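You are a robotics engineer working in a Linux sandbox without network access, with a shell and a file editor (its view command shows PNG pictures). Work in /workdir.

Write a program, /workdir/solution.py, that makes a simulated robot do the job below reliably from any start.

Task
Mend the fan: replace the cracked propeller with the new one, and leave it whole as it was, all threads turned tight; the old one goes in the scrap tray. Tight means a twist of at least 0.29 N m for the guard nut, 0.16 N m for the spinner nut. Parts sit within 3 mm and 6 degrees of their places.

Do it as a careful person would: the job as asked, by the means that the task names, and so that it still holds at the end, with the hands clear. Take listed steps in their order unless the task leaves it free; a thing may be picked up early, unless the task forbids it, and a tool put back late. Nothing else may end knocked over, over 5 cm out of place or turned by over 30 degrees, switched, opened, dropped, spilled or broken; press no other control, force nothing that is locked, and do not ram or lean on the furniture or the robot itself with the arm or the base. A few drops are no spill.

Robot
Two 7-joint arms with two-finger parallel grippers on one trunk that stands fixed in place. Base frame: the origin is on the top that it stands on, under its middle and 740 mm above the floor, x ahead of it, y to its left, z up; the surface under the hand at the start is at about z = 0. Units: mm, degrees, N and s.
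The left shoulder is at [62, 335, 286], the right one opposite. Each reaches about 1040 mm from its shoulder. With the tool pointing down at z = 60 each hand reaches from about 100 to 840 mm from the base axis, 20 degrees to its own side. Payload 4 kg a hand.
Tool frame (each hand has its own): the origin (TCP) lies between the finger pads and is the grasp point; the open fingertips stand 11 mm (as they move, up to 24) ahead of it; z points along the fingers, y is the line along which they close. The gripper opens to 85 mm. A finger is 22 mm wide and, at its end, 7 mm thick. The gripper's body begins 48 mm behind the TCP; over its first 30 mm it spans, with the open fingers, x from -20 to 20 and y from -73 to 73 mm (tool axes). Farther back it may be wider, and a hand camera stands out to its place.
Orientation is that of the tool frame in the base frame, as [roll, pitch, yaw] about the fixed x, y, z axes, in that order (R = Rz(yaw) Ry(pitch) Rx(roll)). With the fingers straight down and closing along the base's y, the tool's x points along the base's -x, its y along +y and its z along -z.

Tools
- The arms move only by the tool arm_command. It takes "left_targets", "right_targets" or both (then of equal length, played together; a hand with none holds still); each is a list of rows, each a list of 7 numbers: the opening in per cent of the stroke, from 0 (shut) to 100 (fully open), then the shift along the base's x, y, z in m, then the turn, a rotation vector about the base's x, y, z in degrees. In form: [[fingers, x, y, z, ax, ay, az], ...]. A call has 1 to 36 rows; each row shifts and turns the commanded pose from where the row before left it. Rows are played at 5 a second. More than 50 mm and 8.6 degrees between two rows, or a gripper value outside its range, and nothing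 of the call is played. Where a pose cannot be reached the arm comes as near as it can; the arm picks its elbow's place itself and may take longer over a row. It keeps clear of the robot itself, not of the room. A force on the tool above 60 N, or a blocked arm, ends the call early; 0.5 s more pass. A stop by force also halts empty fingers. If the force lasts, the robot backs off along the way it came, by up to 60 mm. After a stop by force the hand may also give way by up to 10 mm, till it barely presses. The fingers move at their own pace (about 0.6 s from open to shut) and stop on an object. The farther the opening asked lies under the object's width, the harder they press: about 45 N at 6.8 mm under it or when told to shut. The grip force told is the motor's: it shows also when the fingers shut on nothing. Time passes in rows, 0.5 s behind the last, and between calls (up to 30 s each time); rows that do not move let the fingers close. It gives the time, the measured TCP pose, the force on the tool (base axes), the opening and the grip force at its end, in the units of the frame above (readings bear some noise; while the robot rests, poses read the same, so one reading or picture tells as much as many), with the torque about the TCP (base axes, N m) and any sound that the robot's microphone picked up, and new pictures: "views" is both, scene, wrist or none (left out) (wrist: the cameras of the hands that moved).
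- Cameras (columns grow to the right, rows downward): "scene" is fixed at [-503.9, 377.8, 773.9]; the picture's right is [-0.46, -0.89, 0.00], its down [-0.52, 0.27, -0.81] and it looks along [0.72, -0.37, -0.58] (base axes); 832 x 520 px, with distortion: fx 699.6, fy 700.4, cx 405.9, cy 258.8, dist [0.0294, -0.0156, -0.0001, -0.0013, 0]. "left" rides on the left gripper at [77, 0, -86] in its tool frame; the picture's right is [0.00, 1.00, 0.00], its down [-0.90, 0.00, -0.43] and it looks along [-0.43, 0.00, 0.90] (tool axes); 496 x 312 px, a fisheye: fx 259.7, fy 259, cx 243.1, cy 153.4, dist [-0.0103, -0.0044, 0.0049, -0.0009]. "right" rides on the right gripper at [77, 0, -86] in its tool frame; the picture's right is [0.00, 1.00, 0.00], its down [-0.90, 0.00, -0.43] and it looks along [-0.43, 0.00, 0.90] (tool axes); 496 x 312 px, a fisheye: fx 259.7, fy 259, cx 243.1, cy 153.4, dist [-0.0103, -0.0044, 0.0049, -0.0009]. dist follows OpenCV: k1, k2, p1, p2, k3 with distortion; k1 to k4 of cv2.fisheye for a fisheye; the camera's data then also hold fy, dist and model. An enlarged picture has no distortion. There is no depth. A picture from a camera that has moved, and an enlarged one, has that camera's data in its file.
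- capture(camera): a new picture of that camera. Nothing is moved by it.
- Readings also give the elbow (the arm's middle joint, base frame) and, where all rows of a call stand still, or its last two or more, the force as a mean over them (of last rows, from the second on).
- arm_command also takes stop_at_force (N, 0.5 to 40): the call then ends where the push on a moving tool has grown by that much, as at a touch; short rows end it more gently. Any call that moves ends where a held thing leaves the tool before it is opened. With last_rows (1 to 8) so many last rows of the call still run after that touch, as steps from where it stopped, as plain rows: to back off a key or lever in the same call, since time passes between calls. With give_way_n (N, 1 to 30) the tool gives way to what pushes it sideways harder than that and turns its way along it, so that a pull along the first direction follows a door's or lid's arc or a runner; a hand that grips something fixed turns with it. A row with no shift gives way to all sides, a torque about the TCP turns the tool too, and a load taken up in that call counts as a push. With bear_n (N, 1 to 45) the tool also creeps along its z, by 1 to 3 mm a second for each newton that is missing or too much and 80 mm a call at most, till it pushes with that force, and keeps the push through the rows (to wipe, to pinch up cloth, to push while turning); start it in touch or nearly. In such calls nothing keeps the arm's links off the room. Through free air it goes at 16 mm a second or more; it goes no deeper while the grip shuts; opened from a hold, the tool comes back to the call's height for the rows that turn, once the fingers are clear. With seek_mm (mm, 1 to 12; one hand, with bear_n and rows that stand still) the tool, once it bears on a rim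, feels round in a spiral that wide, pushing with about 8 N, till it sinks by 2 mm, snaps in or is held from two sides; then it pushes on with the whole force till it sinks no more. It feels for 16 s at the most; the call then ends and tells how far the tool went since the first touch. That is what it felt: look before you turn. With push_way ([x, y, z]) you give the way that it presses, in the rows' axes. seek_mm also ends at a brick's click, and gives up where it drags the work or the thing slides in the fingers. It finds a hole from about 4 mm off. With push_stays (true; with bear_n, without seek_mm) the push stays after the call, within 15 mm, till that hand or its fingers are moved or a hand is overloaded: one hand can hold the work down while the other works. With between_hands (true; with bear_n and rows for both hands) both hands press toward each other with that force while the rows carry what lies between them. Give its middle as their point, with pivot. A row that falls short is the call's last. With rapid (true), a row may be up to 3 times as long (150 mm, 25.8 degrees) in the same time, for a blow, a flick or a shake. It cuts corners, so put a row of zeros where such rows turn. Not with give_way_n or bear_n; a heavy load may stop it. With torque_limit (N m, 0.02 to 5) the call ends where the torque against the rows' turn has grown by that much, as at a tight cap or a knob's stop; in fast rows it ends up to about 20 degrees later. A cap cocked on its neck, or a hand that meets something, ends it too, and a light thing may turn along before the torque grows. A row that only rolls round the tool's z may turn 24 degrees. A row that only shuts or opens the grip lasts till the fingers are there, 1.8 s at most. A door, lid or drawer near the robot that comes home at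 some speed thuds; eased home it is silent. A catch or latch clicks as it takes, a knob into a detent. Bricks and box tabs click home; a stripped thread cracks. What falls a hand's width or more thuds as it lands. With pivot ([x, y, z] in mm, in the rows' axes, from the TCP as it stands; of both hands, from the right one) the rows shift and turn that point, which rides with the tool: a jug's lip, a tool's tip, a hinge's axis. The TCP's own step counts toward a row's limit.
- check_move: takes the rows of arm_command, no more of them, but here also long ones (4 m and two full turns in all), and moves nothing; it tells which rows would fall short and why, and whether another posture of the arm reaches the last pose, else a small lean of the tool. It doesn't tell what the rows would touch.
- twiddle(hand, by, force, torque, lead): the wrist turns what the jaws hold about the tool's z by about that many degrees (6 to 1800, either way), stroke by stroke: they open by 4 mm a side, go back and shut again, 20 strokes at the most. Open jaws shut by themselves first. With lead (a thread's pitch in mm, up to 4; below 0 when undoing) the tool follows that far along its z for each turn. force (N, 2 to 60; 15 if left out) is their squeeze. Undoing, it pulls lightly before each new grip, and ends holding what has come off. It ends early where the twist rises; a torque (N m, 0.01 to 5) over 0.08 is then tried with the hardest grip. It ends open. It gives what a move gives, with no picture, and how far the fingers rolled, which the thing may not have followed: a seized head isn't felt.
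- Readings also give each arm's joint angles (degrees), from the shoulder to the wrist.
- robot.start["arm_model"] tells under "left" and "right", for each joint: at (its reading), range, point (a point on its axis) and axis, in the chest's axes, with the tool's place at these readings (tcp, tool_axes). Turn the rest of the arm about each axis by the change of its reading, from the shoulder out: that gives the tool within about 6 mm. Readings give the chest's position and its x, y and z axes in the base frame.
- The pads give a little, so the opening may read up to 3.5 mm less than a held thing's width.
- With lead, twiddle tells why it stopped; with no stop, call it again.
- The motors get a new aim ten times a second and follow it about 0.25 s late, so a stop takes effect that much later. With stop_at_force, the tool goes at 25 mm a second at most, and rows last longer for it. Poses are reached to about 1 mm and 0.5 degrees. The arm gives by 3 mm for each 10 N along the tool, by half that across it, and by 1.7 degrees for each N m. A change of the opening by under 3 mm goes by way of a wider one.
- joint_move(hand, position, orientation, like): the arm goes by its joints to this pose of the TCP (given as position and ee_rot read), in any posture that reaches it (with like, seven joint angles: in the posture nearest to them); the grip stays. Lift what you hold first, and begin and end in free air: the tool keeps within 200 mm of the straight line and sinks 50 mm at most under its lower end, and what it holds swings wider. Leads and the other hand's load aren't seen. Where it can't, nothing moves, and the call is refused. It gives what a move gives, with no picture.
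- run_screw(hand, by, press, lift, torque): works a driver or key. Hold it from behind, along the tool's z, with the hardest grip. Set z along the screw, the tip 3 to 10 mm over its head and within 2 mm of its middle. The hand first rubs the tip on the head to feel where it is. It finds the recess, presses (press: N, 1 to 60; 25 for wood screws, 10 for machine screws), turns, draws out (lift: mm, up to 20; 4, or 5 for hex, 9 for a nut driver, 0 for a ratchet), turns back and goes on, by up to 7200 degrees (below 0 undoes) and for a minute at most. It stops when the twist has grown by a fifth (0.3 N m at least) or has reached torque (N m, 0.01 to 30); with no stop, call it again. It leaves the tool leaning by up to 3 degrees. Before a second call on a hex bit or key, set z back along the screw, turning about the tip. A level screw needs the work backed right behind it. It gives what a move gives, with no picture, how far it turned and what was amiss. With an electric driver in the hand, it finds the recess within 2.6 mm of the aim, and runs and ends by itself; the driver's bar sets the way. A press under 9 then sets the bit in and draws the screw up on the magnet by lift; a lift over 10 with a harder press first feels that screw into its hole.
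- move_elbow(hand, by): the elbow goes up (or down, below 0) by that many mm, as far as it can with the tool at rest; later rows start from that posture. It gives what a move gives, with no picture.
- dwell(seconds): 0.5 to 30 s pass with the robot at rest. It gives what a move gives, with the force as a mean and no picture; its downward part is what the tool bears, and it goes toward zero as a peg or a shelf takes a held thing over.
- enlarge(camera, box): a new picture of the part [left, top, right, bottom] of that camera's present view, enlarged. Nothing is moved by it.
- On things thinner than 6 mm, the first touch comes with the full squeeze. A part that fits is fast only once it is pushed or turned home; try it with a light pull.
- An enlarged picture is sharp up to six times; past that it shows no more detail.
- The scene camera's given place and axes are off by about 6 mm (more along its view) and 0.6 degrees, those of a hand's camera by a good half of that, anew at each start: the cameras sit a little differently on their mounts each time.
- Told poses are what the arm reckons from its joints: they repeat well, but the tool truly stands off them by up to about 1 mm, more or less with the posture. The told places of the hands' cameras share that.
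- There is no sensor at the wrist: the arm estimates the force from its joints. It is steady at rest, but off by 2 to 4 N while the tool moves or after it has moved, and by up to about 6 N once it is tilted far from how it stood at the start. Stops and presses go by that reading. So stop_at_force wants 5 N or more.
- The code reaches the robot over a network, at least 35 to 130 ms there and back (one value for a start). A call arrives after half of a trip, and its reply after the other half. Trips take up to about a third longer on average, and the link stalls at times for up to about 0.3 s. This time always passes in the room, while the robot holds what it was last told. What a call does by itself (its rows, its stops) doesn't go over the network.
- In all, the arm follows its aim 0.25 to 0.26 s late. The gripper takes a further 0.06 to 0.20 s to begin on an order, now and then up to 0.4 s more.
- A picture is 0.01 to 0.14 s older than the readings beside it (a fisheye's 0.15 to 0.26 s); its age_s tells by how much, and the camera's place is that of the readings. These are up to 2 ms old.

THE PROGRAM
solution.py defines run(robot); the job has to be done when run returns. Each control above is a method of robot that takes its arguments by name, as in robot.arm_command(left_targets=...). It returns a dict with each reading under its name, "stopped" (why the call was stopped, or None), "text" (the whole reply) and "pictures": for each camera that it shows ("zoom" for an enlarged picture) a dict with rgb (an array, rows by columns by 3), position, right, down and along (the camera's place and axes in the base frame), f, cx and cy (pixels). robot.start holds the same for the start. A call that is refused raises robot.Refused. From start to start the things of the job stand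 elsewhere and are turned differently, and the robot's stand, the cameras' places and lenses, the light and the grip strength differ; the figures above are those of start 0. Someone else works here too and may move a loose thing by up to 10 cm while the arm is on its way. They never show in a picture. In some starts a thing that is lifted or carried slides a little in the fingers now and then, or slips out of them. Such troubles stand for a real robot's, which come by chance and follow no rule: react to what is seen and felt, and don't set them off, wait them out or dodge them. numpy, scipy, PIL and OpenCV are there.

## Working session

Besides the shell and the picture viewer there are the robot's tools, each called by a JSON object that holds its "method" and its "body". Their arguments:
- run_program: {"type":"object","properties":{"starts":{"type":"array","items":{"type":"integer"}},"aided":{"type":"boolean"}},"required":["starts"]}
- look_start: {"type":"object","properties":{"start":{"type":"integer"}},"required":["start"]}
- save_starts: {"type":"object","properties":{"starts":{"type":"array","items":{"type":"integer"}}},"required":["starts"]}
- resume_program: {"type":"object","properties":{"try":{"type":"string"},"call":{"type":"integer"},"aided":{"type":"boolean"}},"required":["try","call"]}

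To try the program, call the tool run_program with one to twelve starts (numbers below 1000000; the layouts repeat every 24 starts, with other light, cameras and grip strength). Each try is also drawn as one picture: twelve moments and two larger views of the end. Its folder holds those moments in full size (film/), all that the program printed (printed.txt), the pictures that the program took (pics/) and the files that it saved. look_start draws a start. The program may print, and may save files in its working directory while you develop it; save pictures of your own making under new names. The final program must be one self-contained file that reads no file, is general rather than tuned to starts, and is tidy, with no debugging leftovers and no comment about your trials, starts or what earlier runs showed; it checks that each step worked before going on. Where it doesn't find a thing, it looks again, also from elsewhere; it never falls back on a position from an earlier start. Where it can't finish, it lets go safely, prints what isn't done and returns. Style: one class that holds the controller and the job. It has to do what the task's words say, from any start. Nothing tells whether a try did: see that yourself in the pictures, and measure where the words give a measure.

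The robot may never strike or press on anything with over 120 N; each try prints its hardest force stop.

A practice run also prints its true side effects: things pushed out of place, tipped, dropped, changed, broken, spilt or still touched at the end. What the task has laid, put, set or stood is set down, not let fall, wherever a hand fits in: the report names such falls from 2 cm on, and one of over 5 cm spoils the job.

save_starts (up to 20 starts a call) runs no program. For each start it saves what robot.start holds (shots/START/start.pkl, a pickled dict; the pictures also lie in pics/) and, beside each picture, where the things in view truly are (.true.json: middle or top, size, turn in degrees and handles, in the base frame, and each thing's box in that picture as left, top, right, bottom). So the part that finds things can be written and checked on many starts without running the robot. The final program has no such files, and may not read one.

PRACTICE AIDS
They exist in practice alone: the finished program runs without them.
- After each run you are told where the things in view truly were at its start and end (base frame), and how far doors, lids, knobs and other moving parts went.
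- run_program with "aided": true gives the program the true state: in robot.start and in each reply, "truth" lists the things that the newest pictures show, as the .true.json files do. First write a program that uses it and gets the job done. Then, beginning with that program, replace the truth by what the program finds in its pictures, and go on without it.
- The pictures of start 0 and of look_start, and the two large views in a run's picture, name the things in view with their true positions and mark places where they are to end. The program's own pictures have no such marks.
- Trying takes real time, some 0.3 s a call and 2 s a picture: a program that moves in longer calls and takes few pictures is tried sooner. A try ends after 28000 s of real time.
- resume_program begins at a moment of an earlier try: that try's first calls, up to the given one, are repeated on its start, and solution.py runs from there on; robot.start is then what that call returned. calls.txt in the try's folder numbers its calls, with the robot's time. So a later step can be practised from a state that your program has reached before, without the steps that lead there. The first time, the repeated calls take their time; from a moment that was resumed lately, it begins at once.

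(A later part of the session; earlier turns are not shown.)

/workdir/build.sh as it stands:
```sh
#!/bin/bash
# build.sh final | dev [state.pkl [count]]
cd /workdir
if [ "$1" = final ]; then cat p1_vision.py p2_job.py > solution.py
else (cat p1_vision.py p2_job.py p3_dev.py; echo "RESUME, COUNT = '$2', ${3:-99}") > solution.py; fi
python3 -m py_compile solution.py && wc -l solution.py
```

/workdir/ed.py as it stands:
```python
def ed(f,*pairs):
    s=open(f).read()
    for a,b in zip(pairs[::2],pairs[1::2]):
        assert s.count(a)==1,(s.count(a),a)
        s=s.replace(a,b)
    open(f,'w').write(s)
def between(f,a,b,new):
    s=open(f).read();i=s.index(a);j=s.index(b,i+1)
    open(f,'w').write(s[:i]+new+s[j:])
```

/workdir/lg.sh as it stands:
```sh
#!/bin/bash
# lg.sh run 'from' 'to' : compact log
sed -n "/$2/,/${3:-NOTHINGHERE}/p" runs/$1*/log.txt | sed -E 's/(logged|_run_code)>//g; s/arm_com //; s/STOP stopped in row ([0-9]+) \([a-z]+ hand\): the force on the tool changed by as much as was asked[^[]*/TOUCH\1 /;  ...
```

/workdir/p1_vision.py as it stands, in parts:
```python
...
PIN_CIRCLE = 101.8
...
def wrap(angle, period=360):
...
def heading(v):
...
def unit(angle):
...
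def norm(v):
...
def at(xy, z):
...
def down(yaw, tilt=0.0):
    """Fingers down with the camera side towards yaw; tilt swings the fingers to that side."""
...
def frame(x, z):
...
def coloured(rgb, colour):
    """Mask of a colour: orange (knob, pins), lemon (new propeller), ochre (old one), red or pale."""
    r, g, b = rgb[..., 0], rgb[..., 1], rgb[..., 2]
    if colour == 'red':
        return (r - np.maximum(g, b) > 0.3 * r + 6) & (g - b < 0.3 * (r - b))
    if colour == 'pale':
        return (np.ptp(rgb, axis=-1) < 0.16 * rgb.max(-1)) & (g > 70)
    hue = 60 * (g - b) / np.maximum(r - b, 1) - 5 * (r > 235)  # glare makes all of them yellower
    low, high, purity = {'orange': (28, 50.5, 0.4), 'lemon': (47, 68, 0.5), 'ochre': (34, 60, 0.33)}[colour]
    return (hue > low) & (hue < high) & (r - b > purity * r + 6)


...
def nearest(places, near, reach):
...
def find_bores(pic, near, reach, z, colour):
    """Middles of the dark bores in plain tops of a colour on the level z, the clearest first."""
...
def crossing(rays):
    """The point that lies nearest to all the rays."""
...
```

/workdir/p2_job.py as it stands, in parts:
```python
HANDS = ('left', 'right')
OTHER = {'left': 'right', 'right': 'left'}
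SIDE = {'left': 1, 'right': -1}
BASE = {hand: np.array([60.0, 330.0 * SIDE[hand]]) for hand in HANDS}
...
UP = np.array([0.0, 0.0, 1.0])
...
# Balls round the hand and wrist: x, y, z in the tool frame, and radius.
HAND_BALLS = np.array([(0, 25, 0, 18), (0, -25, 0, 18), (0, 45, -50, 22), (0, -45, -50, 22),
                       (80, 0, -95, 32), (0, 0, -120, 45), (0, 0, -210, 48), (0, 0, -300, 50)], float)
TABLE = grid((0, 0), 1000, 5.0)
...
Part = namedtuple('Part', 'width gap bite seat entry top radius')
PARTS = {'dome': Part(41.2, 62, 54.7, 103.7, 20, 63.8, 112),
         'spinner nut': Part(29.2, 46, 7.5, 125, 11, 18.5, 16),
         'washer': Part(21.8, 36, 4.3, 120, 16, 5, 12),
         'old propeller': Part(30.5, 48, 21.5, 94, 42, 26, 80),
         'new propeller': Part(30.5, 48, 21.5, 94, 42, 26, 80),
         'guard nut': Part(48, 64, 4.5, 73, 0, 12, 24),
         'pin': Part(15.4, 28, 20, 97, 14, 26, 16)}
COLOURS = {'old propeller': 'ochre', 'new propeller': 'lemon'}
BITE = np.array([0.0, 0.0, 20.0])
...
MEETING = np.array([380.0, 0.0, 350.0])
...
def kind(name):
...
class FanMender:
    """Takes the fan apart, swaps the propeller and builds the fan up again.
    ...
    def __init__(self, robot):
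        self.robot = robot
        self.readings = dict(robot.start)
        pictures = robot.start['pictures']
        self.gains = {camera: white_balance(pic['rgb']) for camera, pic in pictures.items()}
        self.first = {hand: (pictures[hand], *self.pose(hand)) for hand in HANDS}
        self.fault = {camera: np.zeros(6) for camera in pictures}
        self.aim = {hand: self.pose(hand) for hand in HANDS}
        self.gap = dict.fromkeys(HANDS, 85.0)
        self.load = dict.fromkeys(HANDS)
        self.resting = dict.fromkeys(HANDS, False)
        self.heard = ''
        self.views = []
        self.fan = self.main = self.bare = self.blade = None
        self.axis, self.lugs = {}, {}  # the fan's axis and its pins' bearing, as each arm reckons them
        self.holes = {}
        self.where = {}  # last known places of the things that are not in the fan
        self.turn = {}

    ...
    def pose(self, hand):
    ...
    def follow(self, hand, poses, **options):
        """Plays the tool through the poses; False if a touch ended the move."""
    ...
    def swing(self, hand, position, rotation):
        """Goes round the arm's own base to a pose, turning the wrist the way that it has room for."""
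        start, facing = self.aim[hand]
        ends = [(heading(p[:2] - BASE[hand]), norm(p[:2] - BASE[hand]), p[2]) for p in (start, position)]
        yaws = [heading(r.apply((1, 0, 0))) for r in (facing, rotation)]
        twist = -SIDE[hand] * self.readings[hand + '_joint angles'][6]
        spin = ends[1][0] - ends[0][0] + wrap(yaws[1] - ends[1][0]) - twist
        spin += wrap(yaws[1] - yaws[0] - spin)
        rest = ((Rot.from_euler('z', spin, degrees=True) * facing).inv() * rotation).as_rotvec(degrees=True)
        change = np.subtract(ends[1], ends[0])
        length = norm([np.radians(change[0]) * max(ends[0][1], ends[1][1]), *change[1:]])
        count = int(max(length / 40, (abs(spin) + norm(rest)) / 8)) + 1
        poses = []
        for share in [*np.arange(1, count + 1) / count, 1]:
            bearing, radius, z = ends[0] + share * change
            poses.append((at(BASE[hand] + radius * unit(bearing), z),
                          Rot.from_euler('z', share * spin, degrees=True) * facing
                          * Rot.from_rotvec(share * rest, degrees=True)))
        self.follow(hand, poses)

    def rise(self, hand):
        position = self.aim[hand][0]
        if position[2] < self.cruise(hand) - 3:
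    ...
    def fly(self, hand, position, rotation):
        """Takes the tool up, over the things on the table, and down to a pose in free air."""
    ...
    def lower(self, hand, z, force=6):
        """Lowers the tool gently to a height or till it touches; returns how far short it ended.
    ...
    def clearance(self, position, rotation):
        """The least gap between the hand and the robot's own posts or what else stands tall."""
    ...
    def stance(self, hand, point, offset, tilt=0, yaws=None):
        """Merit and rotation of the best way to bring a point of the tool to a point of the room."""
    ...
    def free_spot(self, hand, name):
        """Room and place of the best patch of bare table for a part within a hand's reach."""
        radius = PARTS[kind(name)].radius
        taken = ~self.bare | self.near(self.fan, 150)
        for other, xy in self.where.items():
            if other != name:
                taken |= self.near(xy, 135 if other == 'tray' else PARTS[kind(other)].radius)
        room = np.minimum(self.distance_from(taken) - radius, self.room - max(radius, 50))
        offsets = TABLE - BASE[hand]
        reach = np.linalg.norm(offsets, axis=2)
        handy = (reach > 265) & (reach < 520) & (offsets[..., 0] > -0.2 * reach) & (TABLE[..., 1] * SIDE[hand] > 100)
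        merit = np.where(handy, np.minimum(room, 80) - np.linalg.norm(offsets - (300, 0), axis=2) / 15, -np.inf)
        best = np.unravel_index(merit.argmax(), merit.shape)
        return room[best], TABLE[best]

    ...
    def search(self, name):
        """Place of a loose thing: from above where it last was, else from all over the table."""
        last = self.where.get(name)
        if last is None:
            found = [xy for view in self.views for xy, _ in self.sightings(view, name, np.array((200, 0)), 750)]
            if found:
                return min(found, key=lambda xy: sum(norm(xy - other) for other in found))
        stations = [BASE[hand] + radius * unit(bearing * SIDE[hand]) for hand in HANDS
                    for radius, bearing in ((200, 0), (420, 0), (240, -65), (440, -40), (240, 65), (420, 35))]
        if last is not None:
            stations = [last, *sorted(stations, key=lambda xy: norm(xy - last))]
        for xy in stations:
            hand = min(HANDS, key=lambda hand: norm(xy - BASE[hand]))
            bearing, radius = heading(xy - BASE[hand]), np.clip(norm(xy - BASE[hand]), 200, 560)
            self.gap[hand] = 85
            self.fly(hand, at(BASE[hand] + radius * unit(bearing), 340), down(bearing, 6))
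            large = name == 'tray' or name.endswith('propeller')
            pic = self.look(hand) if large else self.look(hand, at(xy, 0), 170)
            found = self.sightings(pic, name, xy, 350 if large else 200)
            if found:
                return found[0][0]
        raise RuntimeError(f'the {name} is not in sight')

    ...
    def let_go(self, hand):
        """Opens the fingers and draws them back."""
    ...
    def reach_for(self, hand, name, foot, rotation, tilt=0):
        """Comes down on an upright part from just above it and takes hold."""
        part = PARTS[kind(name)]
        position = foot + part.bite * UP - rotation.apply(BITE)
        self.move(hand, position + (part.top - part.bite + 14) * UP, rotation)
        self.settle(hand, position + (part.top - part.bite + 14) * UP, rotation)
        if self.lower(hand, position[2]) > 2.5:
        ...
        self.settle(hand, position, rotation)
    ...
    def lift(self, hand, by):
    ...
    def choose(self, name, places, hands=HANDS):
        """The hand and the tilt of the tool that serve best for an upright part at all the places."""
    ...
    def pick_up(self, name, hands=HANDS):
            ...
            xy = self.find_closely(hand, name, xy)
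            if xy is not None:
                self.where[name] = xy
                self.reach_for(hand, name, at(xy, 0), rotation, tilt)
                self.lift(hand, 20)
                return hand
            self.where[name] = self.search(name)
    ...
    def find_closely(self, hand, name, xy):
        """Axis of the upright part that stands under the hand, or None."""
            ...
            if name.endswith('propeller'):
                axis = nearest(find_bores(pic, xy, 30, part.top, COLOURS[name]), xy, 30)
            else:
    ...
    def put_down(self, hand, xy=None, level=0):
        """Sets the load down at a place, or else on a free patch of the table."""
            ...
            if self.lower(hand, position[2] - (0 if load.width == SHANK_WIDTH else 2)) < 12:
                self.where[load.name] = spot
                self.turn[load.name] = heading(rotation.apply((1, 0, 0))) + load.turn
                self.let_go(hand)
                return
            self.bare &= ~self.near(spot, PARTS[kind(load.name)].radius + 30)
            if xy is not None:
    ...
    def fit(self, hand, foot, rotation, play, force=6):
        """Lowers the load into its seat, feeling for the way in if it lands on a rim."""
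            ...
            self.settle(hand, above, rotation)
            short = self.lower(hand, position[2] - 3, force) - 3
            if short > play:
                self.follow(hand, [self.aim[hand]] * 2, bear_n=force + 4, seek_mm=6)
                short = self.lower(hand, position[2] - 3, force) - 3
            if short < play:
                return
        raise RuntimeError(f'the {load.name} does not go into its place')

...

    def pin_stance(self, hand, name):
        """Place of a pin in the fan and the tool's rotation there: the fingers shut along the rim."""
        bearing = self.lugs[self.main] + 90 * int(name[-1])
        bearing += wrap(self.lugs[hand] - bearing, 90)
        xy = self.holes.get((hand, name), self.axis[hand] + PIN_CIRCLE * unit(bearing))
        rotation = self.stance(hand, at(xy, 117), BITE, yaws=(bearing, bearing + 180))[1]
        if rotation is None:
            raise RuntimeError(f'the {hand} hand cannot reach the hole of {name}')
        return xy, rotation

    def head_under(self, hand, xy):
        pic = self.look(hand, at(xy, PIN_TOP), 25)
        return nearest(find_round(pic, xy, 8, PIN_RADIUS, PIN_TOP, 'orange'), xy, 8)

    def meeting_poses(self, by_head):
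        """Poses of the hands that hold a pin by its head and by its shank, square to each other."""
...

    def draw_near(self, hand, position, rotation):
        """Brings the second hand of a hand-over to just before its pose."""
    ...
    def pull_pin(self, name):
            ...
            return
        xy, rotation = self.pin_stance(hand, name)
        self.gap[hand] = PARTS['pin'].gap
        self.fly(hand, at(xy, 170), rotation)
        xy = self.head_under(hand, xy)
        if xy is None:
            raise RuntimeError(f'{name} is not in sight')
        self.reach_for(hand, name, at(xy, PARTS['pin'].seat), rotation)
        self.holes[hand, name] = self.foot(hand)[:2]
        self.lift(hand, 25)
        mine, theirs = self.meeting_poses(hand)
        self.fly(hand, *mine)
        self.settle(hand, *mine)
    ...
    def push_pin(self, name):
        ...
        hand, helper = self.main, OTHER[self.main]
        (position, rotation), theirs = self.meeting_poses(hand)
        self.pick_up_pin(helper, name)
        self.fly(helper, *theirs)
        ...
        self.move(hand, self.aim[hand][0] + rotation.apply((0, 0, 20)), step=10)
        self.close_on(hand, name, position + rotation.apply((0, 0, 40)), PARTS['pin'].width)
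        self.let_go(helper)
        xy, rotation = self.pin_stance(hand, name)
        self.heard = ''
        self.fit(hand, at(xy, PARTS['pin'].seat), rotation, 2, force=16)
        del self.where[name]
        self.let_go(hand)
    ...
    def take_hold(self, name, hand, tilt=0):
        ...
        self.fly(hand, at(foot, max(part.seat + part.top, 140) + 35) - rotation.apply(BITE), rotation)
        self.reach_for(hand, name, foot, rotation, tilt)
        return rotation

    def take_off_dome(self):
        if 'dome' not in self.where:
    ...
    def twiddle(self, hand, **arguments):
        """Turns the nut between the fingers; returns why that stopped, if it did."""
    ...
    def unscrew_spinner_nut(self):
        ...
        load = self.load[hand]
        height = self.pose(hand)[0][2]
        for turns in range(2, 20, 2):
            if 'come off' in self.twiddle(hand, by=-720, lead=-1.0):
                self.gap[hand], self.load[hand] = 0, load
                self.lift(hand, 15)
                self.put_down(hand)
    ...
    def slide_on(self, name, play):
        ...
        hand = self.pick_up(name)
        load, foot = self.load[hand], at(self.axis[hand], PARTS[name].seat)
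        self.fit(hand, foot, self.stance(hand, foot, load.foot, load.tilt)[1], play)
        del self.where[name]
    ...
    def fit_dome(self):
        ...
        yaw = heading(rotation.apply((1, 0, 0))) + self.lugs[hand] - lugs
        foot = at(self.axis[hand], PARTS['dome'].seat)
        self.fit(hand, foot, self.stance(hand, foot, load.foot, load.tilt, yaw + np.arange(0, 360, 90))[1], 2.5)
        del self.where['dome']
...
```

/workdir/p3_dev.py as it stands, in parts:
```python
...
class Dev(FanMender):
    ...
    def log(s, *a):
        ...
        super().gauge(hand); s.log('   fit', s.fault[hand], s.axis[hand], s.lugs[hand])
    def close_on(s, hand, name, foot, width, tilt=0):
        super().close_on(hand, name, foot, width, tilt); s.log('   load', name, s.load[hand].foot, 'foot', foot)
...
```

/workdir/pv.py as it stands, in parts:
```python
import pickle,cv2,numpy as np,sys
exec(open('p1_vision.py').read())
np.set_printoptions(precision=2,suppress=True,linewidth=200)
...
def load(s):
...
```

View /workdir/runs/020_start45/film.png

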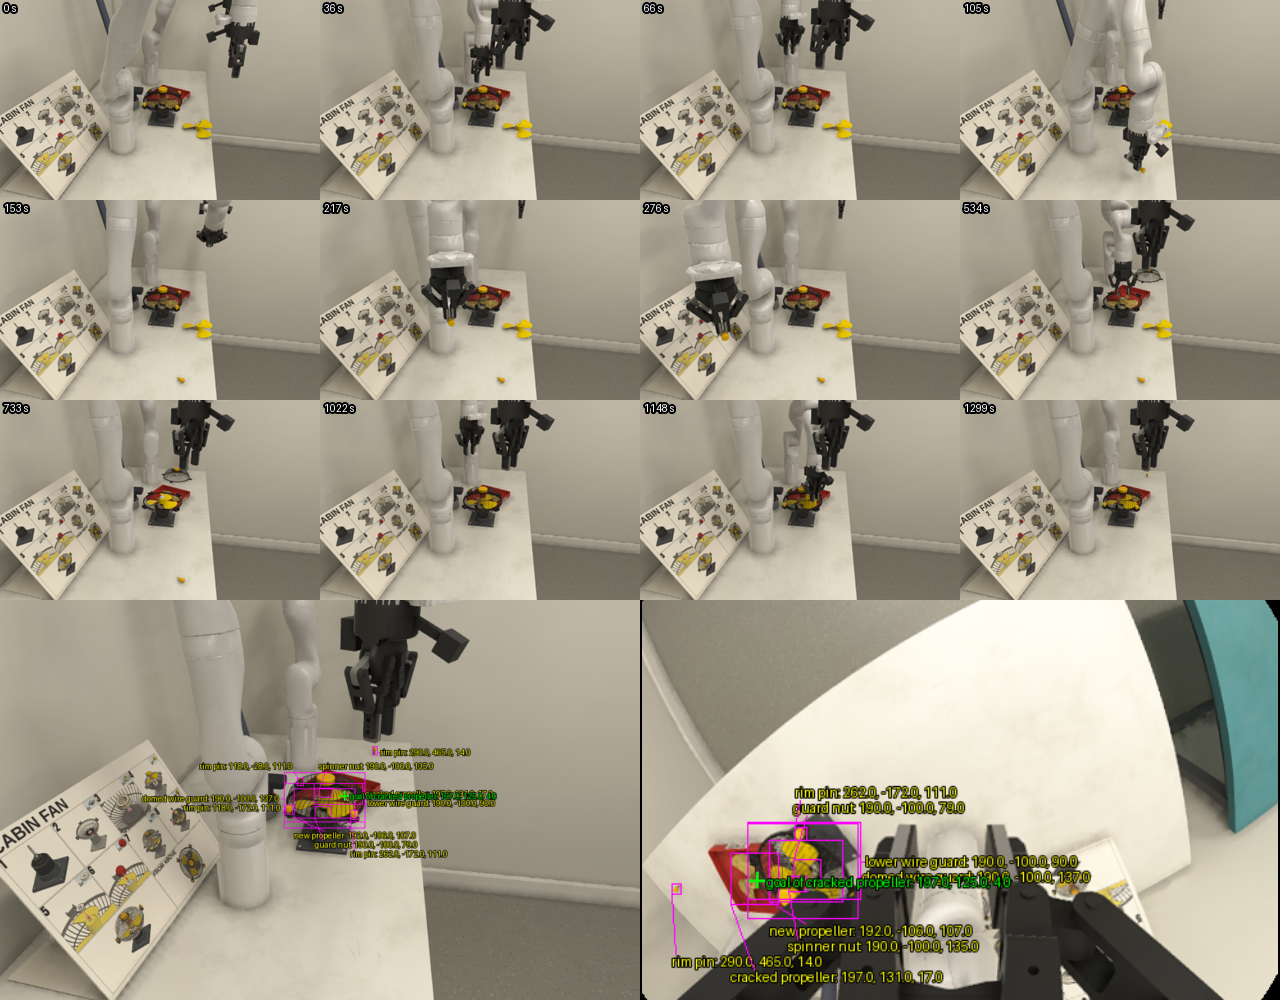

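```bash
cd /workdir && grep '   fit' runs/020*/log.txt; T=1 W=165 ./lg.sh 020_start27 'fit the washer' 'push pin 1' | grep -v -E 'swing|rise|tighten' | sed -E 's/ q \[[^]]*\]//; s/ \| (rim|crack|scrap|new|torch)[^|]*//g' | cut -c1-170
```

```text
runs/020_start27/log.txt:   fit [-2.12  3.6   1.56 -0.22 -0.16  0.03] [160.34  50.2 ] 44.67905005526188
runs/020_start27/log.txt:   fit [-0.63  1.45  8.46 -0.38  0.15 -0.01] [159.15  50.8 ] -44.72397482517752
runs/020_start28/log.txt:   fit [-1.58 -3.77  2.03  0.32  0.13 -0.17] [158.57  50.15] 44.7081662489623
runs/020_start28/log.txt:   fit [-1.34  1.2  -0.1   0.1   0.32  0.24] [160.29  50.07] 44.659051022293035
runs/020_start30/log.txt:   fit [-2.13 -0.11 -3.88  0.03  0.02  0.09] [ 159.81 -148.8 ] 44.803448668910164
runs/020_start30/log.txt:   fit [1.82 0.57 3.51 0.25 0.43 0.1 ] [ 159.43 -150.1 ] -44.82012333931574
runs/020_start45/log.txt:   fit [-2.56  2.93  3.69  0.3   0.07  0.18] [188.94 -99.94] 44.77791367590093
runs/020_start45/log.txt:   fit [ 0.88  3.72 -3.25 -0.03  0.25  0.11] [ 190.82 -100.96] 44.66923128171709
===== fit the washer wall 94437 t 657.2
246 t=664.9 joint_m l fly>rest  p [302.0,469.8,429.8] r [-179.9,-0.2,30.0] F [0.1,0.2,0.6] w 48.8  
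248 t=668.8 r fly>move  p [419.6,-304.5,74.7] r [-179.9,0.1,19.1] F [3.1,-0.4,0.1] w 36.8  
249 enlarge right look>look pic 19
      * new pro [159,56,107] 132 t0 | thrust  [420,-306,3] -147 t0 | domed w [321,-445,33] 171 t0 | spinner [526,-255,9] 91 t0| rim pin
250 t=670.0 r reach_for>move  p [417.3,-304.8,38.7] r [-179.9,0.1,19.0] F [1.1,-0.9,0.2] w 36.8  
251 t=671.0 r settle>move  p [417.9,-305.5,38.6] r [-179.9,0.1,19.1] F [1.3,-0.8,0.1] w 36.8  
252 t=672.4 r lower>move {'saf': 6} p [418.6,-305.5,24.1] r [-179.9,0.1,19.1] F [1.3,-1.1,0.5] w 36.8  
253 t=673.9 r close_on>grip  p [418.6,-305.5,24.2] r [-179.9,0.1,19.1] F [1.3,-1.2,0.6] w 22.0  
   load washer [-0.33 -0.   24.2 ] foot [ 418.12 -305.26    0.  ]
254 t=675.5 r lift>move  p [418.7,-305.0,44.7] r [-179.9,0.1,19.1] F [0.4,-1.9,-0.1] w 22.0  
257 t=682.8 r fly>move  p [158.4,51.2,183.2] r [-179.7,-0.1,75.5] F [2.1,-1.2,1.1] w 22.0  
258 t=683.8 r fit>move  p [158.2,50.9,167.7] r [-179.7,0.0,75.5] F [1.0,-1.1,0.1] w 22.0  
259 t=684.9 r settle>move  p [159.2,51.6,167.8] r [-179.7,0.0,75.5] F [0.7,-1.1,-0.2] w 22.0  
260 t=686.3 r lower>move {'saf': 6} p [159.7,51.9,160.3] r [-179.7,0.0,75.5] F [1.3,-0.8,0.7] w 22.0 TOUCH4 
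261 t=687.3 r lower>move {'saf': 6} p [159.8,52.0,160.2] r [-179.7,-0.1,75.5] F [1.6,-1.2,0.5] w 22.0 TOUCH2 
262 t=692.2 r fit_washer>slide_on>fit {'bear_n': 10,'seek_mm': 6} p [159.3,48.9,144.2] r [180.0,-0.4,75.5] F [2.0,-0.8,1.4] w 22.0 STOP s
263 t=693.4 r lower>move {'saf': 6} p [159.2,49.0,144.2] r [-179.9,-0.4,75.5] F [1.8,-0.8,1.0] w 22.0 TOUCH2 
264 t=694.6 r fit_washer>let_go>grip  p [159.2,49.0,144.2] r [-179.9,-0.4,75.5] F [1.8,-0.6,0.2] w 36.4  
265 t=696.0 r fit_washer>let_go>move  p [159.5,49.1,189.2] r [-179.9,-0.4,75.5] F [1.4,-1.9,-0.5] w 36.4  
===== screw the spinner nut on wall 94482 t 696.0
268 t=703.3 r fly>move  p [525.0,-254.8,88.2] r [-180.0,-0.3,69.4] F [2.1,-1.6,0.9] w 46.4  
269 enlarge right look>look pic 20
      * new pro [159,56,107] 132 t0 | thrust  [160,50,123] -91 t0 | domed w [321,-445,33] 171 t0 | spinner [526,-255,9] 91 t0| rim pin 
270 t=704.5 r reach_for>move  p [524.8,-255.0,52.4] r [-180.0,-0.3,69.4] F [1.5,-2.4,-0.4] w 46.4  
271 t=706.4 r lower>move {'saf': 6} p [525.0,-255.2,27.0] r [-180.0,-0.3,69.4] F [1.5,-0.4,-0.4] w 46.4  
272 t=707.8 r close_on>grip  p [525.0,-255.2,27.4] r [-180.0,-0.3,69.4] F [1.5,-0.6,-0.7] w 28.9  
   load spinner nut [-0.28  0.   27.4 ] foot [ 525.14 -255.4     0.  ]
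273 t=709.4 r lift>move  p [525.3,-255.0,47.5] r [179.9,-0.3,69.4] F [1.9,-1.1,-1.3] w 28.9  
276 t=716.9 r fly>move  p [158.2,50.7,186.3] r [180.0,0.0,75.7] F [2.1,0.9,0.4] w 28.9  
277 t=718.0 r fit>move  p [158.8,51.1,171.5] r [180.0,0.0,75.7] F [2.5,0.4,-0.2] w 28.9  
278 t=719.5 r lower>move {'saf': 6} p [159.4,50.6,161.8] r [180.0,0.0,75.7] F [2.9,-1.0,0.4] w 28.9 TOUCH4 
279 t=720.6 r lower>move {'saf': 6} p [159.4,50.9,162.0] r [180.0,0.0,75.7] F [1.7,-0.2,0.0] w 28.9 TOUCH2 
280 t=728.7 r screw_on_spinner_nut>slide_on>fit {'bear_n': 10,'seek_mm': 6} p [159.4,49.3,158.6] r [179.6,-1.1,76.1] F [1.6,0.0,0.1] w 28.9 q [53,25,-30,110,17,49,-1
281 t=729.7 r lower>move {'saf': 6} p [159.4,49.5,158.5] r [179.6,-1.1,76.1] F [1.6,-0.1,-0.9] w 28.9 TOUCH2 
284 t=759.8 r settle>move  p [159.4,50.2,157.9] r [179.3,-1.1,76.4] F [2.3,-2.2,-0.4] w 42.0  
287 t=789.9 r settle>move  p [158.7,51.5,156.8] r [179.3,-1.0,76.0] F [0.5,-1.0,-0.4] w 42.0  
290 t=820.0 r settle>move  p [159.1,50.1,155.9] r [179.8,-1.1,76.2] F [0.3,-1.6,-0.7] w 42.0  
295 t=879.6 r settle>move  p [159.0,51.2,154.0] r [179.5,-0.9,76.1] F [1.1,0.2,0.5] w 42.0  
299 t=922.2 r screw_on_spinner_nut>move  p [159.1,50.8,190.5] r [179.7,-0.8,64.9] F [1.9,-0.9,-0.1] w 42.0  
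===== fit the dome wall 94772 t 922.2
302 t=930.1 r fly>move  p [319.6,-445.5,134.1] r [180.0,0.0,-23.4] F [1.8,-2.2,-0.2] w 62.0  
303 enlarge right look>look pic 21
      * new pro [159,56,107] 132 t0 | thrust  [160,50,123] -91 t0 | domed w [321,-445,33] 171 t0 | spinner [160,50,135] 86 t0| rim pin 
304 t=931.3 r reach_for>move  p [319.4,-444.2,97.7] r [180.0,0.0,-23.4] F [0.7,-0.1,0.7] w 62.0  
305 t=933.2 r lower>move {'saf': 6} p [319.6,-444.4,74.7] r [180.0,-0.1,-23.4] F [0.9,-0.4,0.1] w 62.0  
306 t=934.6 r close_on>grip  p [319.4,-444.3,74.7] r [-179.9,0.0,-23.4] F [0.1,0.1,0.2] w 40.4  
   load dome [-0.16  0.   74.7 ] foot [ 319.29 -444.15    0.  ]
307 t=936.4 r lift>move  p [319.0,-444.4,94.8] r [-179.9,-0.1,-23.4] F [1.1,0.3,-1.1] w 40.4  
308 capture right fit_dome>look>look pic 22
      * new pro [159,56,107] 132 t0 | domed w [320,-445,53] 171 t0 | spinner [160,50,135] 86 t0| rim pin [243,540,8] -41 t90
311 t=944.9 r fly>move  p [159.1,51.2,221.4] r [179.9,-0.2,75.0] F [1.3,0.3,-0.9] w 40.4  
312 t=945.9 r fit_dome>fit>move  p [158.9,51.0,206.7] r [179.9,-0.2,75.0] F [0.9,-0.2,-0.9] w 40.4  
313 t=947.9 r lower>move {'saf': 6} p [159.1,50.7,186.2] r [179.8,0.0,75.2] F [2.2,-1.0,-0.7] w 40.4 TOUCH7 
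314 t=949.0 r lower>move {'saf': 6} p [159.3,50.2,185.7] r [179.9,0.0,75.2] F [2.1,-1.0,-0.6] w 40.4 TOUCH2 
315 t=956.6 r fit_dome>fit {'bear_n': 10,'seek_mm': 6} p [159.4,47.8,183.7] r [180.0,-0.7,74.5] F [0.7,0.8,-1.5] w 40.4 STOP stopped in row
316 t=957.8 r lower>move {'saf': 6} p [159.6,48.3,182.4] r [179.9,-0.8,74.5] F [1.0,-0.3,0.7] w 40.4 TOUCH3 
317 t=958.9 r lower>move {'saf': 6} p [159.6,48.4,182.4] r [179.9,-0.8,74.5] F [1.6,-0.4,-0.1] w 40.4 TOUCH2 
318 t=959.9 r fit_dome>fit>move  p [159.0,51.2,207.1] r [-179.9,-0.8,74.4] F [1.0,0.3,-2.4] w 40.4  
319 t=961.0 r settle>move  p [159.7,50.7,206.1] r [180.0,0.0,75.0] F [0.8,0.5,-1.0] w 40.4  
320 t=962.9 r lower>move {'saf': 6} p [159.9,50.6,186.0] r [179.8,0.0,74.8] F [-0.3,-1.6,-1.3] w 40.4 TOUCH6 
321 t=964.2 r lower>move {'saf': 6} p [159.2,49.8,183.2] r [179.4,0.2,74.6] F [1.4,-3.5,-0.7] w 40.4 TOUCH3 
322 t=965.2 r lower>move {'saf': 6} p [159.5,49.5,182.7] r [179.6,0.1,74.6] F [2.3,-4.0,0.4] w 40.4 TOUCH2 
323 t=982.5 r fit_dome>fit {'bear_n': 10,'seek_mm': 6} p [158.5,44.9,180.3] r [-179.4,-1.7,74.1] F [1.6,-1.1,9.0] w 40.8  ['the right tool 
324 t=983.5 r lower>move {'saf': 6} p [158.4,45.1,180.3] r [-179.5,-1.7,74.0] F [1.0,-1.3,0.2] w 40.8 TOUCH2 
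325 t=984.9 r fit_dome>let_go>grip  p [158.4,45.0,180.3] r [-179.5,-1.7,73.9] F [1.4,-1.1,0.8] w 61.6  
326 t=986.4 r fit_dome>let_go>move  p [158.8,43.4,225.1] r [-179.5,-1.7,73.9] F [1.9,-0.2,-0.1] w 61.6  
===== push pin 1 in wall 94902 t 986.4
```

```bash
cd /workdir && cp p2_job.py p2_v1.py && python3 - <<'E'
from ed import *
ed('p1_vision.py',
'''    """Mask of a colour: orange (knob, pins), lemon (new propeller), ochre (old one), red or pale."""''',
'''    """Mask of a colour: orange (knob, pins), lemon (new propeller), ochre (old one), warm, red or pale."""''',
'''    low, high, purity = {'orange': (28, 50.5, 0.4), 'lemon': (47, 68, 0.5), 'ochre': (34, 60, 0.33)}[colour]''',
'''    low, high, purity = {'orange': (28, 50.5, 0.4), 'lemon': (46, 68, 0.5), 'ochre': (34, 60, 0.33),
                         'warm': (28, 68, 0.3)}[colour]''')
ed('p2_job.py',
'''(0, -45, -50, 22),
                       (80, 0, -95, 32), (0, 0, -120, 45), (0, 0, -210, 48), (0, 0, -300, 50)], float)''',
'''(0, -45, -50, 22), (80, 25, -95, 28),
                       (80, -25, -95, 28), (0, 0, -120, 56), (0, 0, -210, 56), (0, 0, -300, 56)], float)''',
"""'pin': Part(15.4, 28, 20, 97, 14, 26, 16)}""","""'pin': Part(15.4, 28, 20, 97, 14, 26, 16)}""",
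'''        self.holes = {}
''','''        self.seats = {}  # where a hand felt a part as it took it out of the fan
        self.bias = {}  # how far off a hand's camera saw a part that the hand had just set down
''',
# swing along the chord
'''        change = np.subtract(ends[1], ends[0])
        length = norm([np.radians(change[0]) * max(ends[0][1], ends[1][1]), *change[1:]])
        count = int(max(length / 40, (abs(spin) + norm(rest)) / 8)) + 1
        poses = []
        for share in [*np.arange(1, count + 1) / count, 1]:
            bearing, radius, z = ends[0] + share * change
            poses.append((at(BASE[hand] + radius * unit(bearing), z),
                          Rot.from_euler('z', share * spin, degrees=True) * facing
                          * Rot.from_rotvec(share * rest, degrees=True)))
        self.follow(hand, poses)
''','''        change = np.subtract(ends[1], ends[0])

        def place(share):
            bearing, radius, z = ends[0] + share * change
            chord = unit(min(abs(change[0]), 120) / 2)[0] / unit(min(abs(change[0]), 120) * (share - 0.5))[0]
            return at(BASE[hand] + max(chord * radius, min(radius, 280)) * unit(bearing), z)

        pace = 50 * np.linalg.norm(np.diff([place(share) for share in np.linspace(0, 1, 51)], axis=0), axis=1).max()
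        count = int(max(pace / 46, (abs(spin) + norm(rest)) / 8)) + 1
        self.follow(hand, [(place(share), Rot.from_euler('z', share * spin, degrees=True) * facing
                            * Rot.from_rotvec(share * rest, degrees=True))
                           for share in [*np.arange(1, count + 1) / count, 1]])
''',
'self.room - max(radius, 50))','self.room - max(radius, 70))',
'''            bearing, radius = heading(xy - BASE[hand]), np.clip(norm(xy - BASE[hand]), 200, 560)
            self.gap[hand] = 85
            self.fly(hand, at(BASE[hand] + radius * unit(bearing), 340), down(bearing, 6))
''','''            bearing = heading(xy - BASE[hand])
            posts = [BASE[hand] + radius * unit(bearing)
                     for radius in np.arange(np.clip(norm(xy - BASE[hand]), 200, 560), 199, -20)]
            posts = [post for post in posts if self.clearance(at(post, 100), down(bearing)) > 0]
            if not posts:
                continue
            self.gap[hand] = 85
            self.fly(hand, at(posts[0], 340), down(bearing, 6))
''',
'''nearest(find_bores(pic, xy, 30, part.top, COLOURS[name]), xy, 30)''','''nearest(find_bores(pic, xy, 30, part.top, 'warm'), xy, 30)''',
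'''            if xy is not None:
                self.where[name] = xy
                self.reach_for(hand, name, at(xy, 0), rotation, tilt)
''','''            if xy is not None:
                self.where[name] = xy
                foot = at(xy, 0) + rotation.apply(self.bias.get((hand, name), np.zeros(3)))
                self.reach_for(hand, name, foot, rotation, tilt)
''',
'''                self.where[load.name] = spot
                self.turn[load.name] = heading(rotation.apply((1, 0, 0))) + load.turn
                self.let_go(hand)
                return
''','''                self.where[load.name] = foot = self.foot(hand)[:2]
                self.turn[load.name] = heading(rotation.apply((1, 0, 0))) + load.turn
                self.let_go(hand)
                if kind(load.name) != 'pin' and level == 0:
                    seen = self.find_closely(hand, load.name, foot)
                    if seen is not None and norm(seen - foot) < 3:
                        self.bias[hand, load.name] = rotation.inv().apply(at(foot - seen, 0))
                return
''',
'''            short = self.lower(hand, position[2] - 3, force) - 3
            if short > play:
''','''            self.heard = ''
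            short = self.lower(hand, position[2] - 3, force) - 3
            if short > play and 'snap' not in self.heard:
''',
'''            if short < play:
                return
''','''            if short < play or 'snap' in self.heard:
                return
''')
between('p2_job.py','    def pin_stance','    def head_under','''    def pin_stance(self, hand, name):
        """Place of a pin in the fan, and the tool's rotation and tilt there: the fingers shut along the rim."""
        bearing = self.lugs[self.main] + 90 * int(name[-1])
        bearing += wrap(self.lugs[hand] - bearing, 90)
        xy = self.seats.get((hand, name), self.axis[hand] + PIN_CIRCLE * unit(bearing))
        options = [(*self.stance(hand, at(xy, 117), BITE, tilt, (bearing, bearing + 180)), tilt)
                   for tilt in (0, -12, 12)]
        merit, rotation, tilt = max(options, key=lambda option: min(option[0], 0) - abs(option[2]) / 4)
        if rotation is None:
            raise RuntimeError(f'the {hand} hand cannot reach the hole of {name}')
        return xy, rotation, tilt

''')
between('p2_job.py','    def meeting_poses','    def draw_near','''    def meeting_poses(self, by_head, tilt):
        """Poses of the hands that hold a pin by its head and by its shank, square to each other."""
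        side = SIDE[by_head]
        along, across = np.array([0, -side, -1]) / np.sqrt(2), np.array([0, side, -1]) / np.sqrt(2)
        offset = at(self.axis[OTHER[by_head]] - self.axis[by_head], 0)
        rotation = frame((1, 0, 0), along) * Rot.from_euler('y', tilt, degrees=True)
        return ((MEETING - 22 * along - rotation.apply(BITE), rotation),
                (MEETING + offset - 17 * across, frame(-along, across)), along)

''')
ed('p2_job.py',
'''        xy, rotation = self.pin_stance(hand, name)
        self.gap[hand] = PARTS['pin'].gap
        self.fly(hand, at(xy, 170), rotation)
''','''        xy, rotation, tilt = self.pin_stance(hand, name)
        self.gap[hand] = PARTS['pin'].gap
        self.fly(hand, at(xy, 150) - rotation.apply(BITE), rotation)
''',
'''        self.reach_for(hand, name, at(xy, PARTS['pin'].seat), rotation)
        self.holes[hand, name] = self.foot(hand)[:2]
        self.lift(hand, 25)
        mine, theirs = self.meeting_poses(hand)
''','''        self.reach_for(hand, name, at(xy, PARTS['pin'].seat), rotation, tilt)
        self.seats[hand, name] = self.foot(hand)[:2]
        self.lift(hand, 25)
        mine, theirs, _ = self.meeting_poses(hand, tilt)
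''',
'''        (position, rotation), theirs = self.meeting_poses(hand)
''','''        xy, upright, tilt = self.pin_stance(hand, name)
        (position, rotation), theirs, along = self.meeting_poses(hand, tilt)
''',
'''position + rotation.apply((0, 0, 40)), PARTS['pin'].width)
        self.let_go(helper)
        xy, rotation = self.pin_stance(hand, name)
        self.heard = ''
        self.fit(hand, at(xy, PARTS['pin'].seat), rotation, 2, force=16)
''','''crossing(rays) + 23 * along, PARTS['pin'].width, tilt)
        self.let_go(helper)
        self.fit(hand, at(xy, PARTS['pin'].seat), upright, 1, force=18)
''',
'''        position = foot + part.bite * UP - rotation.apply(BITE)
''','''        position = foot + (part.bite + abs(tilt) / 8) * UP - rotation.apply(BITE)
''',
'''        self.reach_for(hand, name, foot, rotation, tilt)
        return rotation
''','''        self.reach_for(hand, name, foot, rotation, tilt)
        self.seats[hand, name] = self.foot(hand)[:2]
        return rotation
''',
'''        height = self.pose(hand)[0][2]
        for turns in range(2, 20, 2):
            if 'come off' in self.twiddle(hand, by=-720, lead=-1.0):
                self.gap[hand], self.load[hand] = 0, load
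''','''        height, felt = self.pose(hand)[0][2], []
        for turns in range(2, 20, 2):
            stop = self.twiddle(hand, by=-720, lead=-1.0)
            felt.append(self.pose(hand)[0][:2])
            self.axis[hand] = self.seats[hand, name] = np.mean(felt, axis=0)
            if 'come off' in stop:
                self.gap[hand], self.load[hand] = 0, load
                load.foot[0] = 0
''',
'''        load, foot = self.load[hand], at(self.axis[hand], PARTS[name].seat)
''','''        load, foot = self.load[hand], at(self.seats.get((hand, name), self.axis[hand]), PARTS[name].seat)
''',
'''        foot = at(self.axis[hand], PARTS['dome'].seat)
''','''        foot = at(self.seats.get((hand, 'dome'), self.axis[hand]), PARTS['dome'].seat)
''')
ed('p3_dev.py',"""    def close_on(s, hand""","""    def put_down(s, hand, *a, **k):
        super().put_down(hand, *a, **k); s.log('   bias', {n: v for (h, n), v in s.bias.items()})
    def close_on(s, hand""")
E
cat > t9.py <<'E'
exec(open('p1_vision.py').read()+open('p2_job.py').read())
np.set_printoptions(precision=1,suppress=True)
m=FanMender.__new__(FanMender); m.room=np.full(TABLE.shape[:2],500.); m.seats={}
for fan in ((160,50),(160,-150),(160,150),(160,-50),(190,-100)):
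    m.fan=np.array(fan,float); m.main=max(HANDS,key=lambda h:norm(m.fan-BASE[h])); m.axis=dict.fromkeys(HANDS,m.fan); m.lugs=dict.fromkeys(HANDS,44.8)
    for k in range(1,5):
        xy,r,t=m.pin_stance(m.main,f'pin {k}'); print(fan,m.main,xy,round(heading(r.apply((1,0,0)))),t,round(m.clearance(at(xy,117)-r.apply(BITE),r)))
for fan,xy in (((160,50),(47,-195)),((160,50),(21,-173)),((160,50),(109,-160)),((160,50),(-16,-170)),((160,-150),(51,-520)),((160,-150),(138,-540))):
    m.fan=np.array(fan,float); h,t=m.choose('new propeller',[at(xy,0),at(fan,94)]); me,r=m.stance(h,at(xy,21.5),BITE,t)
    print(fan,xy,h,t,round(heading(r.apply((1,0,0)))),round(m.clearance(at(xy,21.5)-r.apply(BITE),r)))
E
python3 t9.py
```

```text
(160, 50) right [ 88.3 122.2] 135 0 33
(160, 50) right [ 87.8 -21.7] 45 0 -11
(160, 50) right [231.7 -22.2] 135 0 74
(160, 50) right [232.2 121.7] 45 0 131
(160, -150) left [ 88.3 -77.8] -45 0 26
(160, -150) left [  87.8 -221.7] 45 -12 27
(160, -150) left [ 231.7 -222.2] -45 0 82
(160, -150) left [232.2 -78.3] -135 0 93
(160, 150) right [ 88.3 222.2] -45 -12 26
(160, 150) right [87.8 78.3] 45 0 26
(160, 150) right [231.7  77.8] 135 0 93
(160, 150) right [232.2 221.7] 45 0 83
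(160, -50) left [88.3 22.2] -45 0 -11
(160, -50) left [  87.8 -121.7] -135 0 32
(160, -50) left [ 231.7 -122.2] -45 0 131
(160, -50) left [232.2  21.7] -135 0 74
(190, -100) left [118.3 -27.8] -45 0 17
(190, -100) left [ 117.8 -171.7] 45 0 57
(190, -100) left [ 261.7 -172.2] -45 0 134
(190, -100) left [262.2 -28.3] -135 0 96
(160, 50) (47, -195) left 0 149 25
(160, 50) (21, -173) left 0 -139 37
(160, 50) (109, -160) left 0 -54 35
(160, 50) (-16, -170) left 0 -114 32
(160, -150) (51, -520) right -15 -93 115
(160, -150) (138, -540) right -8 -70 133
```

```bash
cd /workdir && ./build.sh dev && python3 - <<'E'
import json,glob,re
for s in sorted(int(d.split('/')[-1]) for d in glob.glob('shots/*')):
    T=None
    things={}
    for f in glob.glob(f'shots/{s}/pics/*.true.json')+glob.glob(f'shots/{s}/*.true.json'):
        T=json.load(open(f)); T=T['things'] if isinstance(T,dict) else T
        for t in T:
            c=t.get('centre') or t.get('middle')
            if c: things[t['name']]=[int(v) for v in c[:2]]
    print(s,{k[:7]:v for k,v in things.items() if k[:3] in('low','new','lea') or k=='scrap tray'})
E
```

```text
1189 solution.py
0 {'lower w': [160, 50], 'new pro': [66, -162], 'leaflet': [452, 170], 'scrap t': [301, -189]}
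1 {'lower w': [160, 50], 'new pro': [109, -158], 'leaflet': [413, 228], 'scrap t': [356, -193]}
2 {'lower w': [160, 50], 'new pro': [18, -167], 'leaflet': [438, 297], 'scrap t': [244, -281]}
3 {'lower w': [160, 50], 'new pro': [26, -172], 'leaflet': [442, 373], 'scrap t': [338, -136]}
4 {'lower w': [160, 50], 'new pro': [50, -190], 'leaflet': [492, 298], 'scrap t': [287, -172]}
5 {'lower w': [160, 50], 'new pro': [45, -189], 'leaflet': [464, 233], 'scrap t': [350, -179]}
6 {'lower w': [160, -150], 'new pro': [51, -520], 'leaflet': [428, -18], 'scrap t': [345, -422]}
7 {'lower w': [160, -150], 'new pro': [45, -524], 'leaflet': [472, 61], 'scrap t': [261, -354]}
8 {'lower w': [160, 50], 'new pro': [67, -187], 'leaflet': [460, 372], 'scrap t': [294, -220]}
9 {'lower w': [160, -50], 'new pro': [-16, -164], 'leaflet': [475, 64], 'scrap t': [309, -333]}
10 {'lower w': [160, 150], 'new pro': [54, -158], 'leaflet': [417, 476]}
11 {'lower w': [160, 50], 'new pro': [107, -166], 'leaflet': [431, 273], 'scrap t': [336, -173]}
12 {'lower w': [160, -150], 'new pro': [81, -533], 'leaflet': [469, 47], 'scrap t': [315, -412]}
13 {'lower w': [160, -150], 'new pro': [-12, -175], 'leaflet': [455, 185]}
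14 {'lower w': [160, 50], 'new pro': [20, -169], 'leaflet': [440, 354], 'scrap t': [248, -204]}
15 {'lower w': [160, -150], 'new pro': [78, -533], 'leaflet': [435, -55]}
16 {'lower w': [160, 150], 'new pro': [-9, -162], 'leaflet': [454, 375], 'scrap t': [217, -98]}
17 {'lower w': [160, 150], 'new pro': [78, -164], 'leaflet': [478, 413], 'scrap t': [349, -67]}
18 {'lower w': [160, 50], 'new pro': [29, -155], 'leaflet': [402, 302], 'scrap t': [232, -233]}
19 {'lower w': [160, -150], 'new pro': [138, -557], 'leaflet': [399, 194], 'scrap t': [241, -321]}
20 {'lower w': [160, 50], 'new pro': [11, -156], 'leaflet': [466, 181], 'scrap t': [285, -270]}
21 {'lower w': [190, -100], 'new pro': [367, -159], 'scrap t': [197, 125]}
22 {'lower w': [160, 150], 'new pro': [83, -177], 'leaflet': [393, 247], 'scrap t': [313, -155]}
23 {'lower w': [160, 50], 'new pro': [16, -168], 'leaflet': [473, 213]}
```

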